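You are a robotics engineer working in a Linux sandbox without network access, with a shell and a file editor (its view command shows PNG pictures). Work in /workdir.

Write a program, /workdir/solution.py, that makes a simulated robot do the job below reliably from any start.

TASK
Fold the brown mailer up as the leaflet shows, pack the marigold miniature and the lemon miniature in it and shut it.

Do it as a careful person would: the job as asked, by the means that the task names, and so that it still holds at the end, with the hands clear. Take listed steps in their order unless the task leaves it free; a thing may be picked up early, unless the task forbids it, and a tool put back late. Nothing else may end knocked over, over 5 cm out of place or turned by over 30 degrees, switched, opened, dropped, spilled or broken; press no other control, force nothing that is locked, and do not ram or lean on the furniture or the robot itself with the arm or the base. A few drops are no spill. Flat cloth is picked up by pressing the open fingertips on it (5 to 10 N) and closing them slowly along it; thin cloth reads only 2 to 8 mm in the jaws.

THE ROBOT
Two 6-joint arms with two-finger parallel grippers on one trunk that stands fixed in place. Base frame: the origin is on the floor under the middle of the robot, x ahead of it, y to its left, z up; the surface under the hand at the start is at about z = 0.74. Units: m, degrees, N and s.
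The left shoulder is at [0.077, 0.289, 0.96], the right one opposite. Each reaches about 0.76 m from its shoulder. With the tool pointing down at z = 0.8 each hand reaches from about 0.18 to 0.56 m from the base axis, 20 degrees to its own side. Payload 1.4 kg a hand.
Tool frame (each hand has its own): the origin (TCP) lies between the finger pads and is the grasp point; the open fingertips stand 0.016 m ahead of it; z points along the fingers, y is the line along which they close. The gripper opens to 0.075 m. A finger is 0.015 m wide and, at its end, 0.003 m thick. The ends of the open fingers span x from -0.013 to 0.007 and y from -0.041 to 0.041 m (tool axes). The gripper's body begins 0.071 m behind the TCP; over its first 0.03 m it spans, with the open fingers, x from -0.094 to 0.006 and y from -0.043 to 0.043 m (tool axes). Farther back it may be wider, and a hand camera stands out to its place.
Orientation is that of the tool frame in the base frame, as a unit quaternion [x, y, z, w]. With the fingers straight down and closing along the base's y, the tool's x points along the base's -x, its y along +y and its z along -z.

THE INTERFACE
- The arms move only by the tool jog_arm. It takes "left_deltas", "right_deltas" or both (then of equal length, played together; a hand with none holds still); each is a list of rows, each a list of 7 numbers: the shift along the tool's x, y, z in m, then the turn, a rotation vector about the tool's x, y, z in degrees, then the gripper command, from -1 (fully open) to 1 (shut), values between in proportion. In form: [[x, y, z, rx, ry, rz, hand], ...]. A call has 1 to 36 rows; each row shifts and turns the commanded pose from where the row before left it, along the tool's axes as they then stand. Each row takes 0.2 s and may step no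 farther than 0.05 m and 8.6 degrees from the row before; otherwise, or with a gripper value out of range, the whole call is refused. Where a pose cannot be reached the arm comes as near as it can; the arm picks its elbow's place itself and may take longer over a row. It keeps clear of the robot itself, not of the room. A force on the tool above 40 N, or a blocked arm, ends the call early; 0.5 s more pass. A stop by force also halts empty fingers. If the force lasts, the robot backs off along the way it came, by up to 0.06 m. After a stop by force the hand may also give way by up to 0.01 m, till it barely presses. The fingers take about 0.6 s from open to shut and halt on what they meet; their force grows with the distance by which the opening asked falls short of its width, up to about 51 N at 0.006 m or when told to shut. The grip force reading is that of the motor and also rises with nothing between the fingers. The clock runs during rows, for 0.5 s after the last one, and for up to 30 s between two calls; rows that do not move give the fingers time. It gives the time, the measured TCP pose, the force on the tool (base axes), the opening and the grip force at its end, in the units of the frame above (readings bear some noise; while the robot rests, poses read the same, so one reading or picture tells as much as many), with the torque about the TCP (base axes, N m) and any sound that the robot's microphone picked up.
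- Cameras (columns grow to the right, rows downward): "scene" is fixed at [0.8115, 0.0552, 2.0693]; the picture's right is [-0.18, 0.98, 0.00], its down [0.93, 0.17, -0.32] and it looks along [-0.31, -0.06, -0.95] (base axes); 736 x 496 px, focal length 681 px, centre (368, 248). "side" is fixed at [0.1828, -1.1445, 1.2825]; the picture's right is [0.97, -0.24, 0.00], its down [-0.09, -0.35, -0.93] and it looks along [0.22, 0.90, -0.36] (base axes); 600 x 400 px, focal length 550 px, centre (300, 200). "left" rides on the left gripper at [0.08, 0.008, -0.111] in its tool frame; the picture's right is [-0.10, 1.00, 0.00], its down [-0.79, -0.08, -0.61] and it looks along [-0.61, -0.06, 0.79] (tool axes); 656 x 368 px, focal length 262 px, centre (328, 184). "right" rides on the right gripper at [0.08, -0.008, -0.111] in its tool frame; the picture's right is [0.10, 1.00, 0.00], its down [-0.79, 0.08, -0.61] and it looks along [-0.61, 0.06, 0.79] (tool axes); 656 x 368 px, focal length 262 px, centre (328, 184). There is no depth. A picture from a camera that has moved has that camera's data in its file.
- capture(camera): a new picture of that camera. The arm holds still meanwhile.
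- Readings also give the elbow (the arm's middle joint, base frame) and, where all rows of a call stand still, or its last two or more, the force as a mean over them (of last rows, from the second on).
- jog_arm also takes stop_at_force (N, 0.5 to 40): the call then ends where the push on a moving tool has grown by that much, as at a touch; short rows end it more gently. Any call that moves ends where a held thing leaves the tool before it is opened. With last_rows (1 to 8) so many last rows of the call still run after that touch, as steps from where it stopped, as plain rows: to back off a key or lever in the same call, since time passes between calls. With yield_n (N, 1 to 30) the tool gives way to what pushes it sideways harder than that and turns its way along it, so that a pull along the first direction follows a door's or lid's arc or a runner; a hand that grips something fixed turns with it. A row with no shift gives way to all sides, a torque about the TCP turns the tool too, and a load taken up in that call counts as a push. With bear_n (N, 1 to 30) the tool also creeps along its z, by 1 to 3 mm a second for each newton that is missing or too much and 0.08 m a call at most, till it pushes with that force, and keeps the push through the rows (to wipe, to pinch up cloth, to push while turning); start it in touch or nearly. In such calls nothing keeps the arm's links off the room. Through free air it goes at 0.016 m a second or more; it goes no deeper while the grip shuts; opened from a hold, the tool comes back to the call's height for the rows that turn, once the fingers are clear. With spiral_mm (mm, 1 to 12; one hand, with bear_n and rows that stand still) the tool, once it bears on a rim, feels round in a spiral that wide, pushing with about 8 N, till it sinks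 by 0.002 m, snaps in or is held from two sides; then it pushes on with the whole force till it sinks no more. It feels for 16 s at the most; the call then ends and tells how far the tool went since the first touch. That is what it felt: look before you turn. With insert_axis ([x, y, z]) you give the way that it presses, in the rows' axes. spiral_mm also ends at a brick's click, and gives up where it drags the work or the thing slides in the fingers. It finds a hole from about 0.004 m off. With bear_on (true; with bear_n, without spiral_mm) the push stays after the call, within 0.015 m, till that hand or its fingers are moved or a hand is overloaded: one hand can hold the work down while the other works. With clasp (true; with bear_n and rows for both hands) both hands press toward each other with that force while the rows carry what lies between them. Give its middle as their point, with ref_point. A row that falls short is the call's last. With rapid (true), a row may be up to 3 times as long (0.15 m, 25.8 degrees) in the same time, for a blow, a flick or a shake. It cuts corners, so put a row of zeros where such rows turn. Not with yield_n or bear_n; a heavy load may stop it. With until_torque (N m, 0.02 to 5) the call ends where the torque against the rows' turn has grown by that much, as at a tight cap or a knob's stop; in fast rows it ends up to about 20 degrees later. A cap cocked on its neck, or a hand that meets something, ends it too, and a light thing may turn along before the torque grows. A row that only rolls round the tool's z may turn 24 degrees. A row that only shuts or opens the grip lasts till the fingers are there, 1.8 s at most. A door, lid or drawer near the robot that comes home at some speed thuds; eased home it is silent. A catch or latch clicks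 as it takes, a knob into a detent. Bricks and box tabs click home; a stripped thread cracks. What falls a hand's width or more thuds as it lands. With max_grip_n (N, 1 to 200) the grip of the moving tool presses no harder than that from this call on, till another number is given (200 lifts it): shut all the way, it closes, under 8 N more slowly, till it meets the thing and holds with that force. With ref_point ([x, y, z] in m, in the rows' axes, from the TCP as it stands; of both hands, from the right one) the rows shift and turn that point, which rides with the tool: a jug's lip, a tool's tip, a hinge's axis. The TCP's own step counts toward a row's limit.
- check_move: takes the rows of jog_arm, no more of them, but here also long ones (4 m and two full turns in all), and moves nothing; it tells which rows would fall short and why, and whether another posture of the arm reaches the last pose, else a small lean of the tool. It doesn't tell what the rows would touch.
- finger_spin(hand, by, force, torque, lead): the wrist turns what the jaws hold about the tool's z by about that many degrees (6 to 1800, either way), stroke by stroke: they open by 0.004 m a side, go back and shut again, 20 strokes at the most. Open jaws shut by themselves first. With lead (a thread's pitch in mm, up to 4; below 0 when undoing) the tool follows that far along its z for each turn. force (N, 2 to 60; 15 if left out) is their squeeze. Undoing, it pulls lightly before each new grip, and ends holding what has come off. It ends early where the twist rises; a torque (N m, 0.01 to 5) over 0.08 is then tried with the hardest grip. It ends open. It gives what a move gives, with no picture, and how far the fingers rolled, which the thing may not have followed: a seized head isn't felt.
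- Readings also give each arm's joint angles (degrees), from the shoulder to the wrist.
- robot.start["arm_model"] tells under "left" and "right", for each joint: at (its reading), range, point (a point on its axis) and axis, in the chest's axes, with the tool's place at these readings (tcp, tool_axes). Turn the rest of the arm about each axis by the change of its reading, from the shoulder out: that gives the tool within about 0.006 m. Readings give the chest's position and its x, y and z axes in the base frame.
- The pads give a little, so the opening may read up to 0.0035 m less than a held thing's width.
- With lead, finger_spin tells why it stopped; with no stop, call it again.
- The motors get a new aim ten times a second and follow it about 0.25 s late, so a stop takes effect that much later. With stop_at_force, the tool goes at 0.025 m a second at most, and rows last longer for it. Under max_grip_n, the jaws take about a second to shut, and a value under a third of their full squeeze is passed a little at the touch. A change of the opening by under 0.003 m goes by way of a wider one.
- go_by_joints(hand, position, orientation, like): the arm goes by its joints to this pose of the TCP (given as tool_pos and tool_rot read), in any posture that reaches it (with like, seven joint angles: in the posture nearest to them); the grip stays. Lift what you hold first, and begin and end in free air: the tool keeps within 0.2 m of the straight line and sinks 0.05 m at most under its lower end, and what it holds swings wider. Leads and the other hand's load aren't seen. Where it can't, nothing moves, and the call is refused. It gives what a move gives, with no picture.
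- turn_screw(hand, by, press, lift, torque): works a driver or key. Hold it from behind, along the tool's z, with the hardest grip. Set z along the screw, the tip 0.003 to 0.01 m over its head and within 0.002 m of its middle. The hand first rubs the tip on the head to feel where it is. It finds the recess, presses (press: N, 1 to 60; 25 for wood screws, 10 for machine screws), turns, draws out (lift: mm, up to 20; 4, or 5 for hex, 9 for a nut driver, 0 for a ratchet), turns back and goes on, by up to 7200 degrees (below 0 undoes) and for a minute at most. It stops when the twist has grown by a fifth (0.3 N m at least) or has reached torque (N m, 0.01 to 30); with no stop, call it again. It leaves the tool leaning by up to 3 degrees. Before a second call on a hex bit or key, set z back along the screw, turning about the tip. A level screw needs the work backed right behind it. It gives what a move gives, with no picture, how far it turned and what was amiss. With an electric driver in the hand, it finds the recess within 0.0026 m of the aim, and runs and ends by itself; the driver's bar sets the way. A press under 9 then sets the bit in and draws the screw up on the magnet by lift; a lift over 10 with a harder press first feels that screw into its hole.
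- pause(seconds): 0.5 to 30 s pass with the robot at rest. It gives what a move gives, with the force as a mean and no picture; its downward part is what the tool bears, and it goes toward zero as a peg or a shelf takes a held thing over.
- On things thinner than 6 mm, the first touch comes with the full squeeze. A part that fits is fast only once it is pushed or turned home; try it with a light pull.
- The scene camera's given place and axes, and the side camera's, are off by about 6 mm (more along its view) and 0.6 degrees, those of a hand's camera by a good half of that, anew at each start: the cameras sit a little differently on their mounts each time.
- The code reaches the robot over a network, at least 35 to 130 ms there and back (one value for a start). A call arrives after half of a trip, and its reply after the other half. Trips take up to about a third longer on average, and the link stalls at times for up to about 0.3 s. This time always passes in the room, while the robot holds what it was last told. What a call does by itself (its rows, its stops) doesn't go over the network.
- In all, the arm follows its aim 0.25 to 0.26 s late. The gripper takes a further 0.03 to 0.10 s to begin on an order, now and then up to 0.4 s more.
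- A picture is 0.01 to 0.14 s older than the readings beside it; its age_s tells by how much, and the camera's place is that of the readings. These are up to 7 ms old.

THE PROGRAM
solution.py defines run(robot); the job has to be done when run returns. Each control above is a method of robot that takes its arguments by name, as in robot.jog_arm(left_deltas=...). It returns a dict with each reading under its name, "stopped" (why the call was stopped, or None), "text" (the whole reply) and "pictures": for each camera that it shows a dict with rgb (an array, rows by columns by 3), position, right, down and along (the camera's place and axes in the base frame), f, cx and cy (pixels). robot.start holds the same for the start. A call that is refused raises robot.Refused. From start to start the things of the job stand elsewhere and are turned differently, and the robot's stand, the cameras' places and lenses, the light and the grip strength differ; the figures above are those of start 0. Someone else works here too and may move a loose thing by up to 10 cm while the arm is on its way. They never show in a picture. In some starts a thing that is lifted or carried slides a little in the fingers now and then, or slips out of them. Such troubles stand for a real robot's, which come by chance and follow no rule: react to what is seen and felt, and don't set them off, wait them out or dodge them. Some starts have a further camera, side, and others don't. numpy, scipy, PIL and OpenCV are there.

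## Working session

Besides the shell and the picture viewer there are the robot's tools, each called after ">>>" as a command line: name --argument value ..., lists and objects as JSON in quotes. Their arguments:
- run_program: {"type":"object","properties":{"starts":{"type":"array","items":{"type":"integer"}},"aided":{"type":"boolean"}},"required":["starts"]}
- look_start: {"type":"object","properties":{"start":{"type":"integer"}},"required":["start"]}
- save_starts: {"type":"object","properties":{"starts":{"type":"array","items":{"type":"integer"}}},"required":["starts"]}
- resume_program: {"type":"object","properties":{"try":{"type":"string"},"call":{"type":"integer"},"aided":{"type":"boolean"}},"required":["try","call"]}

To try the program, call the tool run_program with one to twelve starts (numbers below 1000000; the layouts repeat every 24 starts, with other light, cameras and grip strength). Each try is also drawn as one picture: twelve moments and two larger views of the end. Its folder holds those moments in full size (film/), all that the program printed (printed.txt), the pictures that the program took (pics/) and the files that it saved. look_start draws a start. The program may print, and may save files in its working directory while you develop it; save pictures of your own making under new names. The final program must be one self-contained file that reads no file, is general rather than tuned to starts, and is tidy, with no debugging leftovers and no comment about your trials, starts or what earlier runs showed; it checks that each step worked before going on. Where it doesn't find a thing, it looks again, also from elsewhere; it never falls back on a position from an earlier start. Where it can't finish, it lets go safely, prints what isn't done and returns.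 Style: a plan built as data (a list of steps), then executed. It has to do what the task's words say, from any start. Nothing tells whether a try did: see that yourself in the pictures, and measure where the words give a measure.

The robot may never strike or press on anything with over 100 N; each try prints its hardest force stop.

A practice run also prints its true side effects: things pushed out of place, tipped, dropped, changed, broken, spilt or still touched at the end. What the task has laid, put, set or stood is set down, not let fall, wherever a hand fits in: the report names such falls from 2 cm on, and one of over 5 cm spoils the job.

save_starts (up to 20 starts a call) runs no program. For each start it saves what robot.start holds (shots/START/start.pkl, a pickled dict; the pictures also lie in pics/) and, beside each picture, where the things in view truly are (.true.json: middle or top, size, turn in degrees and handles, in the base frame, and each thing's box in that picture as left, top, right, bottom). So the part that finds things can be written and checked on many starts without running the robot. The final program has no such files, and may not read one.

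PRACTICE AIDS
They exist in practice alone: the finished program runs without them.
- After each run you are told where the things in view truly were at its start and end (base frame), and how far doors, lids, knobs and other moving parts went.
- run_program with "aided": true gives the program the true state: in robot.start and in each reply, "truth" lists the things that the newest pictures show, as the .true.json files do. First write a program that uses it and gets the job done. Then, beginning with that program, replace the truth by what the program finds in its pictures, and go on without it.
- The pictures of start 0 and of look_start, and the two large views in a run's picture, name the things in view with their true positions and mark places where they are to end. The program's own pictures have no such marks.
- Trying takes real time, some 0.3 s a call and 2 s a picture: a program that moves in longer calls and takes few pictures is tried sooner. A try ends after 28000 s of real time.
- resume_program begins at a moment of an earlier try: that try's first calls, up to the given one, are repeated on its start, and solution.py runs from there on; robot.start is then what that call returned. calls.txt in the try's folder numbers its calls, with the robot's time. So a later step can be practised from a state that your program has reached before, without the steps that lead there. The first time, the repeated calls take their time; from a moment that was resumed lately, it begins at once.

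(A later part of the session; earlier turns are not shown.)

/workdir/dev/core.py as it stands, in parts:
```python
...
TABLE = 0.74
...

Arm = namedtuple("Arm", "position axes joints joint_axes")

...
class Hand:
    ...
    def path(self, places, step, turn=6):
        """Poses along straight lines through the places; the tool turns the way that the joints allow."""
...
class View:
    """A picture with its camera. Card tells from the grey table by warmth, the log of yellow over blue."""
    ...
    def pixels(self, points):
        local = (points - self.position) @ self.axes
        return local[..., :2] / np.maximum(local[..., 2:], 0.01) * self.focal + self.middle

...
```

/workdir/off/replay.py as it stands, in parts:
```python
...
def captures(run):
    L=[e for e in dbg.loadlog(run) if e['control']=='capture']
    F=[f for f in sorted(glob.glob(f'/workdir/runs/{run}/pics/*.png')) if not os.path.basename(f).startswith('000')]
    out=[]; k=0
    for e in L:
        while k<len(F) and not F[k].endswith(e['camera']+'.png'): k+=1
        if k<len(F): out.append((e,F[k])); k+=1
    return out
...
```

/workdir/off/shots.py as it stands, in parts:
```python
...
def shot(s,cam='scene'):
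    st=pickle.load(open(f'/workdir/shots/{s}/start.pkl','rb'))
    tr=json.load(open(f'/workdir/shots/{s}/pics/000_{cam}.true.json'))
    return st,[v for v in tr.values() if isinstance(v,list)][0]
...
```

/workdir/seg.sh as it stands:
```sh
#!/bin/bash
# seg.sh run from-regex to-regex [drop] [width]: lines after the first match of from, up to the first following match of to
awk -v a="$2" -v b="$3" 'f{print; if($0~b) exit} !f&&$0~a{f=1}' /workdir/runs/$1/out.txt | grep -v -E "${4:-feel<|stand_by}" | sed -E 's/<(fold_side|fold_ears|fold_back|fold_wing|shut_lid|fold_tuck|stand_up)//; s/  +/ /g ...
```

View /workdir/v/a.jpg

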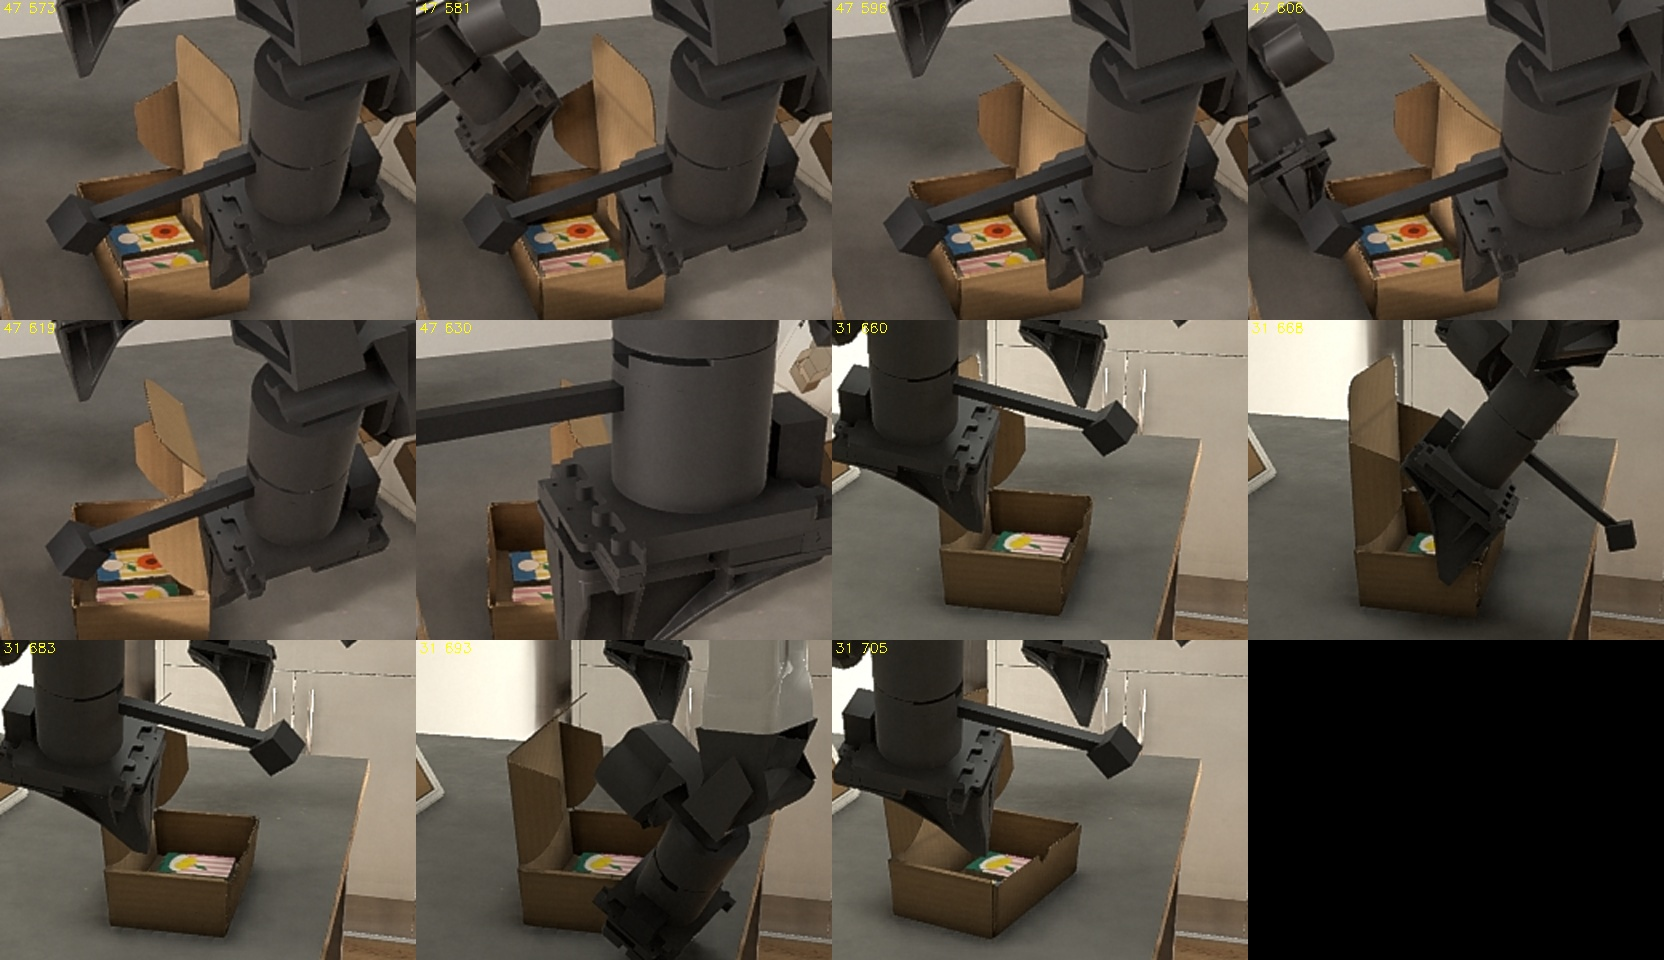

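```bash
cd /workdir; sed -n '/def tuck_in/,/def press_lid/p' /tmp/src_ctx12/7_lid.py; for d in runs/075_*; do echo "# $d $(grep -E '^== .*14 fold_tuck' $d/out.txt | grep -oE '(B|L|T|lw|rw|lt|rt)=[0-9-]+' | tr '\n' ' ')"; grep -E "press_down<crease_lid|crease_lid<fold_lid:" $d/out.txt | head -5 | tail -4 | sed -E 's/(press_down<crease_lid|crease_lid<fold_lid)//; s/  +/ /g' | cut -c1-120; done
```

```text
    def tuck_in(self, hand):
        """Bring the lid down by the tuck flap, squeeze that past square and lower it in behind the front wall.
        The rear jaw keeps the lid down while the front one lets go."""
        lid = Flap((-15, 57), (0, 1), 54.7)

        def on_tuck(lid, angle, bend):
            along, onward = lid.directions(angle + bend)
            return lid.hinge + 104.5 * lid.directions(angle)[0] + 31 * along - 0.75 * onward

        def on_lid(angle):
            along, onward = lid.directions(angle)
            return lid.hinge + 64 * along - 0.75 * onward

        def by_tip(tip, side, tilt, gap, push=(0, 0, 0)):
            return hand.swung(At(*tip + vec(0, side * gap / 2, 2.5), (28, 0, 0), gap, push=push), tip, (tilt, 0, 0))

        def pressing(angle, bend, tilt, gap, force, weight=0):
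            return by_tip(on_tuck(lid, angle, bend), 1, tilt, gap, force * lid.directions(angle + bend)[1] + weight * lid.directions(angle)[1])

        def astride(angle, bend, *forces):
            span = on_lid(angle) - on_tuck(lid, angle, bend)
            return pressing(angle, bend, np.degrees(np.arctan2(span[2], span[1])), np.linalg.norm(span) + 2, *forces)

        standing = self.mailer["back"] + self.mailer["lid"]
        start = on_tuck(Flap((-15, self.lid().hinge[1]), (0, 1), 54.7), standing, self.mailer["tuck"])
        hand.go(At(170, -10, 200, (25, -10, -30), 64), by_tip(start + 25 * UP, 1, 14, 64), step=0.03)
        hand.settle()
        hand.go(by_tip(start, 1, 14, 64), step=SLOW)
        hand.go(*(pressing(angle, 76, tilt, 64, 3) for angle, tilt in ((100, 10), (112, 6), (124, 2), (134, -4)) if angle > standing), step=0.006)
        hand.go(*(astride(*row) for row in ((139, 80, 3.5), (141, 90, 4.5))), step=0.003)
        hand.go(*(astride(*row) for row in ((143, 100, 4.5), (145, 110, 4), (146, 115, 3))), step=0.003)
        hand.go(*(astride(angle, 115, 1.5, 2) for angle in (152, 158, 163)), step=0.004)
        hand.go(*(by_tip(on_lid(angle), -1, tilt, gap, (0, 0, -3)) for angle, tilt, gap in
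                  ((165, 22, 44), (167, 16, 48), (169, 10, 54), (170, 5, 61), (171, 1, 68))), step=0.003)
        hand.go(by_tip(on_lid(171) + 40 * UP, -1, 1, 68), step=SLOW)
        hand.go(At(0, -20, 190, (28, -12, 0), 68), At(170, -10, 190, (25, -10, -30), 68))
        self.mailer.update(lid=171 - self.mailer["back"], tuck=90)

    def press_lid(self, hand):
# runs/075_start26 
# runs/075_start27 B=85 L=-6 T=56 lw=87 lt=88 rw=87 rt=87 
[539 914s] : L=4 T=64 r(-11 73 185.2) F(-7 9 3) o63.9
[540 920s] : L=63 T=74 box(2 -6 2 t0) r(-8 -30 91.2) F(-4 6 1) o64.2
[542 929s] : L=36 T=58 box(1 1 -2 t0) r(-11 39 182.8) F(5 -9 -1) o63.9
[543 932s] : box(1 1 -2 t0) r(172 -13 199.2) F(-2 6 2) o63.9
# runs/075_start28 B=86 L=-5 T=56 lw=87 lt=89 rw=88 rt=88 
[508 843s] : T=61 r(-14 70 186.7) F(-6 8 2) o63.8
[509 849s] : L=66 T=72 box(-1 0 -1 t21) r(-15 -8 101.3) F(-0 4 7) o65.9
[511 856s] : L=35 T=58 box(-2 0 -1 t0) r(-14 -12 124.5) F(-2 4 4) o64.0
[512 858s] : L=22 T=46 box(-5 3 -2 t7) l(57 -71 -0.3) F(0 -2 12) r(-16 41 183.4) F(4 -8 -2) o63.8
# runs/075_start29 B=85 L=-4 T=56 lw=89 lt=88 rw=87 rt=88 
[562 951s] : T=62 r(-12 74 186.0) F(-6 10 2) o64.1
[563 957s] : L=63 T=68 box(-1 -2 -1 t0) r(-10 -29 92.2) F(-3 6 0) o64.1
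[565 965s] : L=36 T=57 box(-1 4 -3 t0) r(-13 39 181.9) F(-1 1 2) o64.1
[566 968s] : box(-1 4 -3 t0) r(172 -11 199.8) F(-1 6 2) o64.1
# runs/075_start31 B=84 L=-4 T=54 lw=87 lt=87 rw=88 rt=87 
[660 1032s] : T=58 r(-13 73 187.5) F(-5 8 2) o64.0
[661 1038s] : T=65 box(-2 -4 -0 t0) r(-10 -31 93.0) F(-4 7 -2) o64.0
[663 1046s] : L=-3 T=46 box(-2 -3 0 t9) r(-17 39 182.7) F(6 -9 -3) o64.0
[664 1049s] : box(-8 27 -15 t0) r(169 -12 201.8) F(-0 7 2) o64.0
# runs/075_start33 B=87 L=-5 T=54 lw=89 lt=88 rw=88 rt=88 
[564 928s] : T=60 r(-14 69 187.1) F(-6 8 3) o64.3
[565 934s] : L=62 T=69 box(-1 -3 1 t0) r(-10 -32 93.4) F(-3 6 1) o64.3
[567 942s] : L=35 T=56 box(-2 2 -2 t0) r(-14 38 181.6) F(-3 2 0) o64.3
[568 945s] : box(-2 2 -2 t0) r(169 -6 202.4) F(-2 8 1) o64.3
# runs/075_start39 B=87 L=-5 T=56 lw=89 lt=88 rw=88 rt=89 
[533 886s] : T=63 r(-13 69 186.4) F(-7 9 2) o63.9
[534 892s] : B=90 L=26 T=69 box(-0 -7 -1 t0) r(-15 -6 101.3) F(4 -0 6) o63.0
[536 899s] : L=20 box(3 -13 -5 t0) r(-13 -7 102.6) F(-4 7 0) o63.6
[537 902s] : L=6 T=46 box(3 -13 -5 t3) l(58 -70 0.8) F(1 -1 15) r(-14 36 184.7) F(5 -8 -2) o63.6
# runs/075_start40 B=84 L=-3 T=54 lw=86 lt=89 rw=86 rt=88 
[538 857s] : T=63 box(2 -2 0 t0) r(-13 74 185.8) F(-5 11 2) o64.2
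[539 864s] : L=64 T=73 box(2 -7 -1 t0) r(-11 -28 90.1) F(-1 1 -0) o64.2
[541 872s] : L=37 T=56 box(1 1 -4 t0) r(-15 39 181.2) F(5 -9 -2) o64.2
[542 874s] : box(1 1 -4 t0) r(169 -10 198.1) F(-1 6 0) o64.2
# runs/075_start45 B=86 L=-5 T=54 lw=86 lt=88 rw=86 rt=88 
[574 930s] : T=59 r(-14 74 187.8) F(-7 10 2) o64.0
[575 936s] : L=14 T=73 box(3 -45 2 t0) r(-12 -23 93.3) F(-5 7 0) o64.0
[577 944s] : L=2 T=45 box(-4 -27 -8 t0) r(-14 40 182.8) F(6 -10 -3) o64.0
[578 947s] : ro=84 rt=84 box(-4 -27 -8 t0) r(170 -9 198.3) F(-3 6 1) o64.0
# runs/075_start46 B=85 L=-4 T=52 lw=88 lt=88 rw=87 rt=88 
[551 881s] : T=61 r(-12 76 187.4) F(-8 10 3) o64.1
[552 887s] : L=62 T=70 box(1 -5 0 t0) r(-9 -30 93.9) F(-4 6 -0) o64.1
[554 895s] : L=36 T=55 box(-1 2 -4 t0) r(-13 42 183.8) F(4 -6 -1) o64.1
[555 898s] : box(-1 2 -4 t0) r(170 -7 205.2) F(-2 6 2) o64.1
# runs/075_start47 B=88 L=-6 T=56 lw=90 lt=86 rw=90 rt=88 
[574 947s] : T=59 box(2 1 0 t0) r(-14 69 188.0) F(-5 7 2) o63.7
[575 952s] : L=19 T=76 box(11 -23 -10 t0) r(-14 -12 99.4) F(-1 6 4) o64.3
[577 959s] : L=14 T=57 box(13 -26 -12 t1) r(-13 -12 105.1) F(-2 8 0) o63.7
[578 962s] : L=1 T=47 box(13 -26 -12 t2) l(58 -71 0.4) F(7 -4 24) r(-16 37 185.9) F(2 -4 -1) o63.7
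# runs/075_start48 B=85 L=-5 T=54 lw=88 lt=86 rw=87 rt=87 
[575 921s] : T=60 r(-11 74 188.2) F(-6 9 2) o64.2
[576 927s] : L=60 T=73 box(1 -6 -1 t0) r(-9 -30 93.8) F(-4 5 1) o64.2
[578 935s] : L=34 T=56 box(-0 1 -4 t0) r(-13 41 183.6) F(5 -8 -2) o64.2
[579 938s] : box(-0 1 -4 t0) r(173 -10 201.5) F(-2 7 1) o64.2
```

```bash
cd /workdir; for d in runs/074_*; do echo "# $d $(grep -E '^== .*14 fold_tuck' $d/out.txt | grep -oE '(B|L|T|lw|rw|lt|rt)=[0-9-]+' | tr '\n' ' ')"; grep -E "tuck_in" $d/out.txt | head -5 | tail -4 | sed -E 's/tuck_in<shut_lid//; s/  +/ /g' | cut -c1-120; done; echo; for d in runs/075_*; do echo "# $d"; grep -E "tuck_in" $d/out.txt | head -7 | tail -6 | sed -E 's/(press_down<)?tuck_in(<shut_lid)?//; s/  +/ /g' | cut -c1-120; done
```

```text
# runs/074_start25 B=86 L=-4 T=53 lw=89 lt=90 rw=89 rt=88 
[721 1189s] : T=58 r(-14 73 188.6) F(-6 10 3) o64.4
[722 1193s] : L=50 T=74 ro=89 rt=88 r(-13 -6 116.6) F(4 -7 1) o64.4
[723 1195s] : L=57 T=86 box(-1 2 -0 t0) r(-13 -14 99.4) F(-4 6 0) o54.5
[724 1197s] : L=62 T=106 box(-1 2 -0 t0) r(-13 -14 91.7) F(-4 5 1) o42.1
# runs/074_start30 B=85 L=-4 T=55 lw=86 lt=88 rw=86 rt=88 
[599 962s] : T=62 r(-13 71 187.1) F(-6 10 2) o64.4
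[600 967s] : L=51 T=77 ro=89 rt=88 box(-0 -4 -0 t0) r(-11 -8 114.2) F(4 -7 0) o64.4
[601 969s] : L=59 T=85 box(0 3 -0 t0) r(-11 -13 97.3) F(-3 6 0) o54.5
[602 971s] : L=65 T=99 box(0 3 -0 t0) r(-10 -15 89.6) F(-1 1 1) o42.6
# runs/074_start32 B=85 L=-4 T=55 lw=88 lt=89 rw=88 rt=88 
[527 894s] : T=60 r(-13 75 187.6) F(-6 8 3) o63.5
[528 898s] : L=52 T=75 ro=89 rt=88 r(-13 -8 114.1) F(4 -5 0) o63.5
[529 901s] : L=58 T=89 box(0 4 -0 t0) r(-13 -11 97.3) F(-4 6 0) o54.0
[530 903s] : L=66 T=101 box(0 4 -0 t0) r(-13 -15 88.7) F(-5 3 1) o42.2
# runs/074_start34 B=84 L=-5 T=55 lw=88 lt=87 rw=88 rt=87 
[524 902s] : T=63 r(-12 75 185.4) F(-7 10 3) o63.7
[525 907s] : L=56 T=73 ro=89 rt=87 r(-12 -6 112.4) F(5 -8 -0) o63.7
[526 910s] : L=63 T=81 box(1 5 0 t0) r(-11 -13 94.9) F(-4 6 0) o54.0
[527 911s] : L=69 T=97 box(1 5 0 t0) r(-11 -16 87.0) F(-4 4 -1) o42.4
# runs/074_start35 B=85 L=-5 T=53 lw=87 lt=88 rw=87 rt=87 
[554 920s] : L=4 T=61 r(-12 74 185.2) F(-7 11 2) o64.3
[555 924s] : L=54 T=70 ro=89 rt=87 box(-1 -2 1 t0) r(-11 -9 114.6) F(3 -7 1) o64.3
[556 926s] : L=64 T=75 box(3 7 4 t0) r(-10 -15 95.2) F(-4 7 0) o54.5
[557 929s] : L=68 T=92 box(3 8 5 t0) r(-12 -16 89.7) F(-3 5 0) o42.7
# runs/074_start36 B=84 L=-4 T=56 lw=87 lt=87 rw=89 rt=87 
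[518 867s] : T=62 r(-13 74 186.3) F(-5 8 2) o64.0
[519 872s] : L=47 T=80 ro=89 rt=87 r(-14 -6 114.8) F(3 -7 0) o64.0
[520 874s] : L=57 T=90 box(-1 6 -0 t0) r(-13 -9 97.5) F(-3 7 1) o54.2
[521 877s] : L=64 T=101 box(-1 6 -0 t0) r(-12 -12 89.6) F(2 -2 -1) o42.9
# runs/074_start37 B=85 L=-5 T=54 lw=88 lt=87 rw=86 rt=87 
[566 903s] : T=60 r(-15 75 189.3) F(-7 10 2) o64.2
[567 908s] : L=37 T=87 ro=89 rt=87 box(1 -5 -4 t0) r(-13 -8 117.2) F(4 -8 2) o64.4
[568 910s] : L=21 T=108 box(-5 -12 -3 t0) r(-17 7 110.6) F(4 -7 0) o57.2
[569 911s] : T=113 box(-5 -16 -3 t0) l(27 67 -2.5) F(1 -6 11) r(-18 3 104.7) F(-5 7 2) o53.6
# runs/074_start38 
# runs/074_start41 B=85 L=-5 T=55 lw=87 lt=89 rw=87 rt=87 
[573 948s] : T=60 r(-13 75 187.9) F(-7 9 2) o63.8
[574 952s] : L=47 T=83 ro=89 rt=87 box(2 -8 -1 t0) r(-12 -7 116.3) F(5 -7 0) o63.8
[575 955s] : L=55 T=91 box(1 2 -1 t0) r(-12 -9 98.8) F(-5 7 1) o54.3
[576 957s] : L=64 T=101 box(1 3 -1 t0) r(-12 -13 90.8) F(-1 2 1) o42.9
# runs/074_start42 B=85 L=-4 T=53 lw=87 lt=88 rw=88 rt=87 
[594 941s] : T=58 r(-10 71 189.9) F(-6 10 3) o64.3
[595 946s] : L=50 T=77 ro=90 rt=87 r(-11 -8 114.3) F(4 -8 0) o64.3
[596 948s] : L=55 T=91 box(-2 5 1 t0) r(-13 -9 99.8) F(3 -5 -1) o54.7
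[597 950s] : L=64 T=100 box(-2 5 1 t0) r(-12 -14 90.5) F(-3 4 1) o42.1
# runs/074_start43 B=84 L=-4 T=61 lw=87 lt=86 rw=88 rt=87 
[591 976s] : T=64 box(2 -1 -1 t0) r(-14 73 183.7) F(-6 9 3) o64.1
[592 981s] : L=25 T=82 ro=89 rt=87 box(1 -15 0 t0) r(-16 -7 114.2) F(5 -6 1) o64.4
[593 984s] : L=13 T=66 box(-2 -38 0 t0) r(-18 -9 97.2) F(-3 5 -1) o53.9
[594 985s] : L=21 T=72 box(-5 -37 -5 t2) r(-16 -6 93.7) F(-4 5 3) o44.1
# runs/074_start44 

# runs/075_start26
# runs/075_start27
[562 959s] : r(-12 5 150.9) F(1 -1 3) o64.5
[563 961s] : L=49 T=78 rt=87 box(0 2 0 t0) r(-12 -7 114.9) F(1 -3 2) o64.5
[564 963s] : L=60 T=88 box(0 2 0 t0) r(-11 -11 96.0) F(-4 6 1) o54.6
[565 965s] : L=66 T=107 box(0 2 0 t0) r(-11 -12 88.0) F(-4 5 0) o42.0
[566 968s] : L=85 T=94 box(0 2 0 t0) r(-12 -26 62.0) F(-3 2 0) o42.0
[567 970s] : T=89 r(-14 -31 67.6) F(4 -4 2) o67.8
# runs/075_start28
[536 890s] : T=52 r(-13 11 160.3) F(-6 7 1) o63.8
[537 892s] : L=55 T=68 ro=89 rt=88 box(1 2 -0 t0) r(-12 -8 114.0) F(2 -2 3) o63.8
[538 894s] : L=64 T=81 r(-11 -14 96.2) F(-5 5 1) o54.1
[539 896s] : L=71 T=102 box(-0 1 -1 t1) r(-13 -16 86.3) F(-5 3 0) o42.8
[540 899s] : L=85 T=95 r(-12 -27 61.2) F(0 -1 4) o42.8
[541 901s] : T=90 box(0 -5 -2 t0) r(-15 -34 66.1) F(4 -4 2) o68.0
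# runs/075_start29
[584 995s] : r(-14 3 151.7) F(1 0 3) o64.1
[585 997s] : L=49 T=75 r(-13 -8 116.9) F(0 -1 4) o64.1
[586 999s] : L=58 T=88 r(-12 -11 98.2) F(-4 6 0) o54.3
[587 1001s] : L=65 T=107 r(-12 -13 89.5) F(-4 4 -0) o42.6
[588 1004s] : L=83 T=91 r(-12 -28 63.1) F(1 -1 3) o42.6
[589 1006s] : box(-1 -3 -2 t0) r(-14 -34 68.5) F(4 -5 3) o68.0
# runs/075_start31
# runs/075_start33
[586 971s] : T=61 r(-13 1 148.1) F(-3 5 3) o64.5
[587 973s] : L=50 T=73 r(-13 -12 114.3) F(-1 -1 2) o64.5
[588 975s] : L=59 T=87 r(-12 -15 97.4) F(-5 6 1) o53.9
[589 977s] : L=66 T=105 box(-1 1 -1 t1) r(-12 -17 88.5) F(-4 5 -0) o42.4
[590 979s] : L=83 T=95 r(-10 -30 62.6) F(-3 3 -2) o42.2
[591 982s] : T=91 box(2 -6 -3 t0) r(-13 -37 67.8) F(4 -6 3) o67.5
# runs/075_start39
[556 931s] : T=53 ro=84 rt=84 r(-13 37 181.6) F(0 -0 3) o63.9
[557 934s] : L=44 T=78 ro=90 rt=89 r(-13 -11 115.1) F(3 -4 2) o63.9
[558 937s] : L=49 T=96 r(-15 -14 97.1) F(-5 5 0) o54.6
[559 939s] : L=55 T=111 box(-1 2 -2 t0) r(-16 -15 89.8) F(-2 2 -1) o42.9
[560 942s] : L=74 T=104 box(-0 2 -2 t0) r(-14 -27 65.4) F(1 -2 6) o42.0
[561 944s] : L=79 T=97 box(1 -9 -3 t0) r(-15 -39 65.7) F(5 -4 2) o68.1
# runs/075_start40
[560 900s] : r(-12 7 151.1) F(0 -1 3) o64.2
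[561 902s] : L=50 T=75 box(2 3 -1 t0) r(-12 -3 115.7) F(2 -5 2) o64.2
[562 904s] : L=60 T=85 box(2 3 -1 t0) r(-10 -10 96.1) F(-4 6 -0) o54.3
[563 906s] : L=66 T=105 box(2 3 -1 t0) r(-10 -10 88.3) F(-3 4 0) o42.9
[564 909s] : L=85 T=93 box(2 4 -1 t0) r(-9 -23 61.4) F(-2 -1 2) o42.2
[565 910s] : T=89 box(3 1 -1 t0) r(-14 -28 66.6) F(3 -5 2) o68.0
# runs/075_start45
# runs/075_start46
[576 926s] : r(-11 8 152.4) F(-0 -1 3) o64.1
[577 927s] : L=51 T=73 box(-1 3 1 t0) r(-11 -7 114.6) F(1 -3 3) o64.1
[578 929s] : L=61 T=80 box(-1 4 1 t0) r(-9 -11 97.2) F(-5 6 0) o54.3
[579 932s] : L=68 T=98 box(-1 4 1 t1) r(-9 -12 88.4) F(-4 5 0) o43.0
[580 934s] : L=84 T=89 box(-1 4 1 t0) r(-9 -26 63.4) F(-3 1 1) o42.5
[581 936s] : L=88 box(2 -4 -1 t0) r(-9 -36 65.7) F(5 -4 2) o68.3
# runs/075_start47
# runs/075_start48
[597 964s] : r(-13 8 153.9) F(-0 0 2) o64.0
[598 966s] : L=50 T=75 r(-12 -8 113.4) F(4 -8 1) o64.0
[599 968s] : L=60 T=84 box(1 3 0 t0) r(-11 -12 96.2) F(-4 7 1) o54.3
[600 969s] : L=67 T=103 box(1 3 0 t0) r(-10 -14 87.1) F(-4 3 0) o41.8
[601 972s] : L=85 T=91 box(2 4 1 t0) r(-9 -27 61.6) F(-3 2 -1) o41.8
[602 974s] : box(2 0 1 t0) r(-13 -32 66.9) F(4 -5 3) o68.2
```

```bash
cd /workdir; ./seg.sh 075_start26 "^== .*7 fold_ears" "^Trouble" "stand_by|feel<|hold_inside|nudge" 150 ; echo; ./seg.sh 075_start45 "^Trouble" "^Trouble" "stand_by|withdraw|rest|let_go" 140 | sed -E 's/(lfe|lbe|rfe|rbe)=[0-9+-]+ ?//g'
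```

```text
 look 0.93 err 0.3 0.5 -0.2 lo=5-3 lt=-14+13
[280 508s] lift_side<<lambda>: l(228 6 81.8) F(1 -5 1)
[281 509s] lift_edge<lift_side: l(213 2 32.7) F(2 -6 1)
[287 516s] lift_edge<lift_side: box(2 -0 -0 t0) l(200 1 -1.7) F(10 -8 4)
[288 518s] lift_edge<lift_side: box(2 -0 -0 t0) l(201 0 -1.9) F(7 -1 4)
[289 523s] lift_edge<lift_side: lo=36 lt=13 li=12 box(2 -0 -0 t0) l(164 2 77.8) F(0 0 -3)
[290 526s] lift_edge<lift_side wait: box(2 -0 -0 t0)
[291 529s] lift_edge<lift_side: lo=13 lt=1 li=-0 box(2 -0 -0 t0) l(237 -0 54.7) F(-1 -0 2)
 look 0.85 err 0.1 0.1 -0.0 F=88-12
[296 533s] raise_side<<lambda>: l(225 -12 37.0) F(-2 -4 1)
[304 541s] raise_side<<lambda>: lo=20 l(186 -10 19.6) F(2 3 -4)
[305 544s] raise_side<<lambda>: lfe=89 lo=85 lt=7 li=5 l(96 -11 80.1) F(1 4 -1)
[306 549s] raise_side<<lambda> wait: 
[307 551s] raise_side<<lambda>: lfe=86 lo=46 lt=2 li=1 l(174 -7 41.7) F(-2 -5 2)
 look 0.85 err -0.1 0.1 -0.0 F=87-12 lt=2+6
[312 555s] roll_side: l(197 -9 38.3) F(-3 -5 2) o50.2
[313 556s] grip<roll_side: l(195 -8 38.8) F(-2 -6 2) o50.2
[314 560s] roll_side: lfe=90 lo=90 lt=7 li=5 l(102 -8 87.6) F(1 6 -2) o50.2
[315 562s] roll_side: lt=39 li=14 l(74 -9 75.1) F(0 2 1) o50.2
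[316 563s] roll_side: lfe=106 lbe=96 lt=62 l(67 -7 61.2) F(5 -7 16) o49.9
[317 565s] roll_side: F=67 B=70 lfe=156 lbe=155 lo=120 lt=37 li=42 l(57 -5 39.5) F(1 -5 12) o36.8
[318 567s] roll_side: B=62 lfe=158 lo=124 lt=-10 li=90 l(59 -7 32.9) F(-2 -12 34) o25.3
 STOP: stopped in row 2 (left hand): the force on the tool passed its limit at 48 N (the readings are from after the stop); the commanded pose is n
[319 568s] roll_side: F=61 B=59 lt=4 l(58 -3 38.5) F(0 0 4) o17.9
[320 570s] grip<withdraw: lfe=155 lt=12 li=78 l(56 -4 35.8) F(3 -3 3) o38.1
[321 572s] withdraw<held: F=70 lfe=92 lbe=91 lo=70 lt=3 li=56 l(67 -45 132.6) F(1 1 -3) o38.1
[322 575s] withdraw<held: l(259 -54 135.3) F(-0 -6 -1) o38.1
[323 577s] ease_off<leave_inside: r(43 -6 13.4) F(1 0 -5)
[324 580s] leave_inside<held: r(173 -30 98.5) F(-2 4 -1)
Trouble in trying to roll and lock the left wall: stopped in row 2 (left hand): the force on the tool passed its limit at 48 N (the readings are from 

 look 0.89 err 0.2 -1.0 -0.2 L=-6+8 lo=90-4 
 look 0.96 err 0.6 -1.1 -0.2 L=-6+8 lo=90-4 
[563 916s] block<<lambda>: l(56 -91 10.0) F(1 -2 4)
[564 918s] block<<lambda>: box(1 2 -1 t0) l(55 -60 16.4) F(0 -4 3)
[565 918s] feel<hold_down: box(1 2 -1 t0) l(55 -61 16.0) F(-1 -3 4)
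[566 919s] feel<hold_down: box(1 2 -1 t0) l(55 -68 7.9) F(0 1 5)
[567 920s] feel<hold_down: box(1 2 -1 t0) l(54 -70 4.2) F(2 -3 4)
[568 921s] feel<hold_down: box(1 2 -1 t0) l(53 -69 2.9) F(3 -4 8)
[569 923s] hold_down<block: box(1 2 -1 t0) l(74 -92 -22.1) F(0 1 4)
 look 0.94 err 1.0 -0.7 0.0 L=-5+7 lo=90-4 
[573 929s] press_down<crease_lid: L=1 r(-15 74 215.7) F(6 -9 -4) o64.0
[574 930s] press_down<crease_lid: T=59 r(-14 74 187.8) F(-7 10 2) o64.0
[575 936s] press_down<crease_lid: L=14 T=73 box(3 -45 2 t0) r(-12 -23 93.3) F(-5 7 0) o64.0
[576 942s] crease_lid<fold_lid wait: box(3 -45 2 t0)
[577 944s] crease_lid<fold_lid: L=2 T=45 box(-4 -27 -8 t0) r(-14 40 182.8) F(6 -10 -3) o64.0
[578 947s] crease_lid<fold_lid: ro=84 rt=84 box(-4 -27 -8 t0) r(170 -9 198.3) F(-3 6 1) o64.0
[579 949s] unblock<<lambda>: L=-1 ro=90 box(-2 -25 -9 t0) l(55 -77 6.1) F(0 3 -4)
[580 953s] unblock<<lambda>: L=3 rt=88 box(-2 -25 -9 t0) l(190 -8 89.7) F(-1 -5 1)
 look 0.93 err 0.2 -1.5 0.0 L=-3+7 lo=90-4 
Trouble in trying to fold the lid forward: the lid crease stands at 5 degrees
```

```bash
cd /workdir; ls shots | tr '\n' ' '; python - <<'E'
import sys,pickle,cv2,numpy as np; sys.path.insert(0,'dev')
from core import *
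T=[]
for s in range(24):
    st=pickle.load(open(f'shots/{s}/start.pkl','rb')); v=View(st['pictures']['scene'])
    xs,ys=np.arange(0.75,0.05,-0.004),np.arange(0.5,-0.5,-0.004)
    px=v.pixels(np.stack([*np.meshgrid(xs,ys,indexing='ij'),np.full((len(xs),len(ys)),TABLE)],-1)).astype('f4')
    i=cv2.remap(v.rgb[...,::-1].copy(),px,None,cv2.INTER_LINEAR); i=(255*(i/255)**0.7).astype('u1')
    for x in (0.2,0.3,0.36): r=int((0.75-x)/0.004); i[r,::6]=(0,255,255)
    cv2.putText(i,str(s),(3,12),0,0.45,(0,255,255)); T.append(i)
cv2.imwrite('v/a.jpg',np.vstack([np.hstack(T[i:i+6]) for i in range(0,24,6)]))
E
```

```text
0 1 10 11 12 13 14 15 16 17 18 19 2 20 21 22 23 3 4 5 6 7 8 9 
```

View /workdir/v/a.jpg

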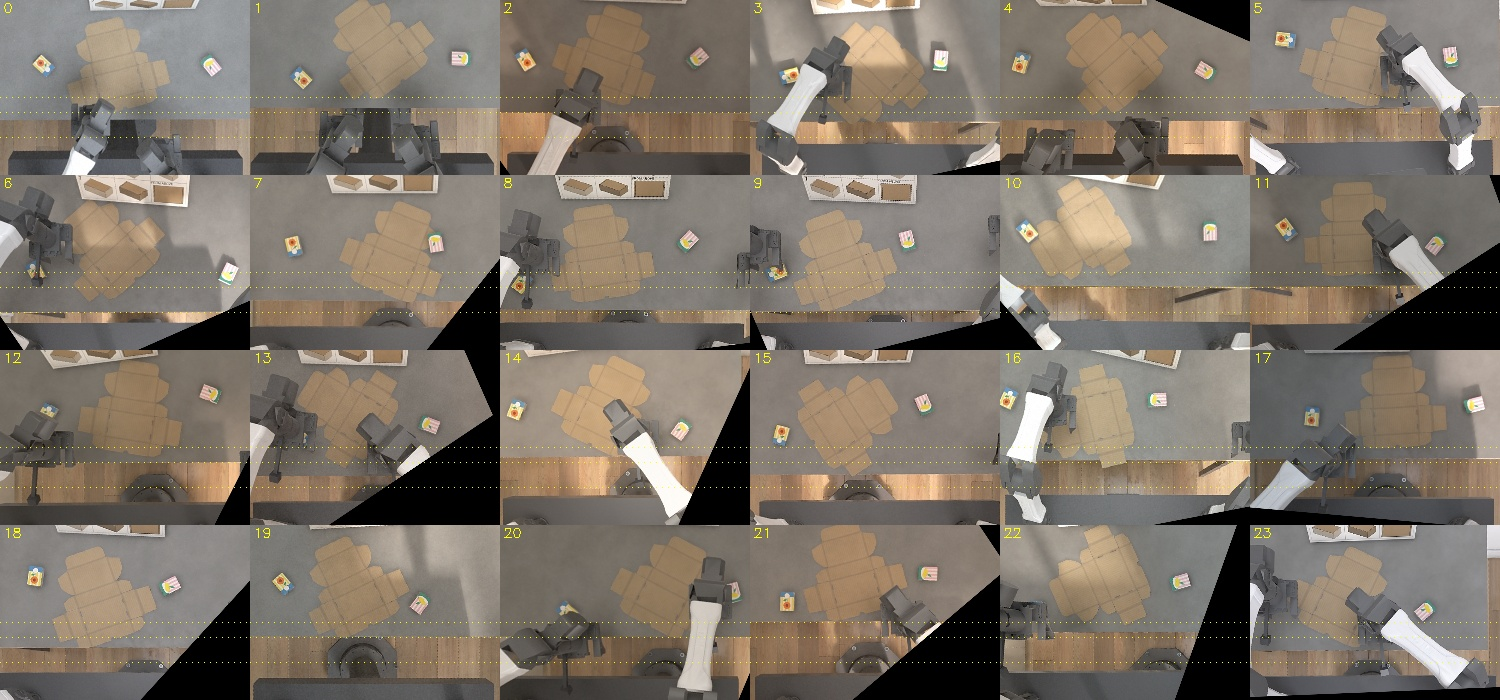

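```bash
cd /workdir; cat > off/crop.py <<'E'
"crop.py run cam first last [half mm] [cols]: pictures of a run, cut round the mailer"
import sys,glob,json,cv2,numpy as np
run,cam,a,b=sys.argv[1],sys.argv[2],int(sys.argv[3]),int(sys.argv[4]); half=float(sys.argv[5]) if len(sys.argv)>5 else 140; cols=int(sys.argv[6]) if len(sys.argv)>6 else 4; T=[]
for f in sorted(glob.glob(f'/workdir/runs/{run}/pics/*.png')):
    n=int(f.split('/')[-1].split('_')[0])
    if a<=n<=b and any(c in f.split('/')[-1] for c in cam.split(',')):
        j=json.load(open(f[:-3]+'json')); j=j.get('camera',j) if isinstance(j.get('camera'),dict) else j
        R=np.array([j[k] for k in('right','down','along')]); l=R@(np.array([0.415,0,0.79])-j['position']); c=l[:2]/l[2]*j['f']+[j['cx'],j['cy']]; k=200/(half/1000/l[2]*j['f'])
        i=cv2.warpAffine(cv2.imread(f),np.array([[k,0,200-k*c[0]],[0,k,200-k*c[1]]]),(400,400),flags=cv2.INTER_CUBIC); i=(255*(i/255)**0.7).astype('u1'); cv2.putText(i,f.split('/')[-1][:-4],(3,12),0,0.45,(0,255,255)); T.append(i)
T=T[:16]; T+=[T[0]*0]*(-len(T)%cols); cv2.imwrite('/workdir/v/a.jpg',np.vstack([np.hstack(T[i:i+cols]) for i in range(0,len(T),cols)]))
E
python off/crop.py 075_start47 scene,left 570 634 150; grep -E "lock_side|roll_side" runs/075_start47/out.txt | head -24 | sed -E 's/<fold_side//' | cut -c1-140; grep -c click runs/075_start47/out.txt;  grep click runs/075_start47/out.txt | cut -c1-200
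```

```text
[309 544s] roll_side:  l(196 -8 37.4) F(-1 -5 3) o49.9
[310 546s] grip<roll_side:  l(196 -7 37.6) F(-2 -5 4) o49.9
[311 549s] roll_side: lfe=89 lo=89 lt=11 l(102 -11 84.7) F(-0 5 -3) o49.9
[312 551s] roll_side: lbe=90 lt=41 li=13 l(74 -11 73.1) F(4 -5 2) o49.9
[313 552s] roll_side: lt=77 l(69 -12 53.6) F(3 -3 2) o50.0
[314 554s] roll_side: lt=99 li=32 l(73 -11 31.3) F(3 -3 2) o36.1
[315 556s] roll_side: lt=102 li=60 l(82 -10 18.9) F(-1 -2 4) o20.5
[316 558s] roll_side: lt=72 li=107 box(2 1 1 t0) l(87 -10 17.3) F(4 -5 -0) o7.2
[317 559s] roll_side: li=103 l(87 -9 17.6) F(-2 2 2) o9.3 r(40 -11 3.6) F(-1 3 9)
[318 560s] lock_side: lt=75 li=97 box(2 -0 -0 t0) l(85 -10 17.8) F(-4 4 -2) o13.8
[319 562s] grip<lock_side: lt=72 li=108 box(2 -0 -0 t0) l(87 -11 17.9) F(-0 1 0) o5.7
[320 565s] lock_side: lt=88 li=92 box(2 -0 -0 t0) l(86 -13 7.4) F(0 1 12) o6.4
[321 566s] lock_side:  box(2 -0 -0 t0) l(87 -12 8.0) F(2 -2 -0) o6.3
[322 568s] grip<lock_side:  box(2 -0 -0 t0) l(85 -8 9.5) F(1 -1 -1) o11.3
[323 569s] grip<lock_side:  box(2 -0 -0 t0) l(85 -8 9.5) F(-1 1 -1) o24.3
[324 572s] lock_side:  box(2 -0 -0 t0) l(170 -41 108.8) F(-1 5 -1) o24.3
[387 663s] roll_side:  r(197 -8 37.5) F(-2 -5 1) o49.9
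[388 665s] grip<roll_side:  r(196 -6 38.4) F(-2 -3 1) o49.9
[389 668s] roll_side: rfe=89 ro=88 rt=12 r(102 -9 85.6) F(-0 5 -2) o49.9
[390 670s] roll_side: ro=90 rt=39 ri=13 r(75 -10 73.0) F(1 -0 -0) o49.9
[391 671s] roll_side: rt=76 r(70 -10 54.1) F(3 -4 2) o49.9
[392 674s] roll_side: rt=100 ri=31 r(72 -11 31.4) F(3 -4 2) o36.1
[393 675s] roll_side: ri=62 r(81 -9 18.8) F(1 -3 3) o19.8
[394 677s] roll_side: rt=82 ri=97 r(86 -9 16.4) F(3 -4 2) o8.9
2
   >> ['heard: click, click']
   >> ['heard: click, click']
```

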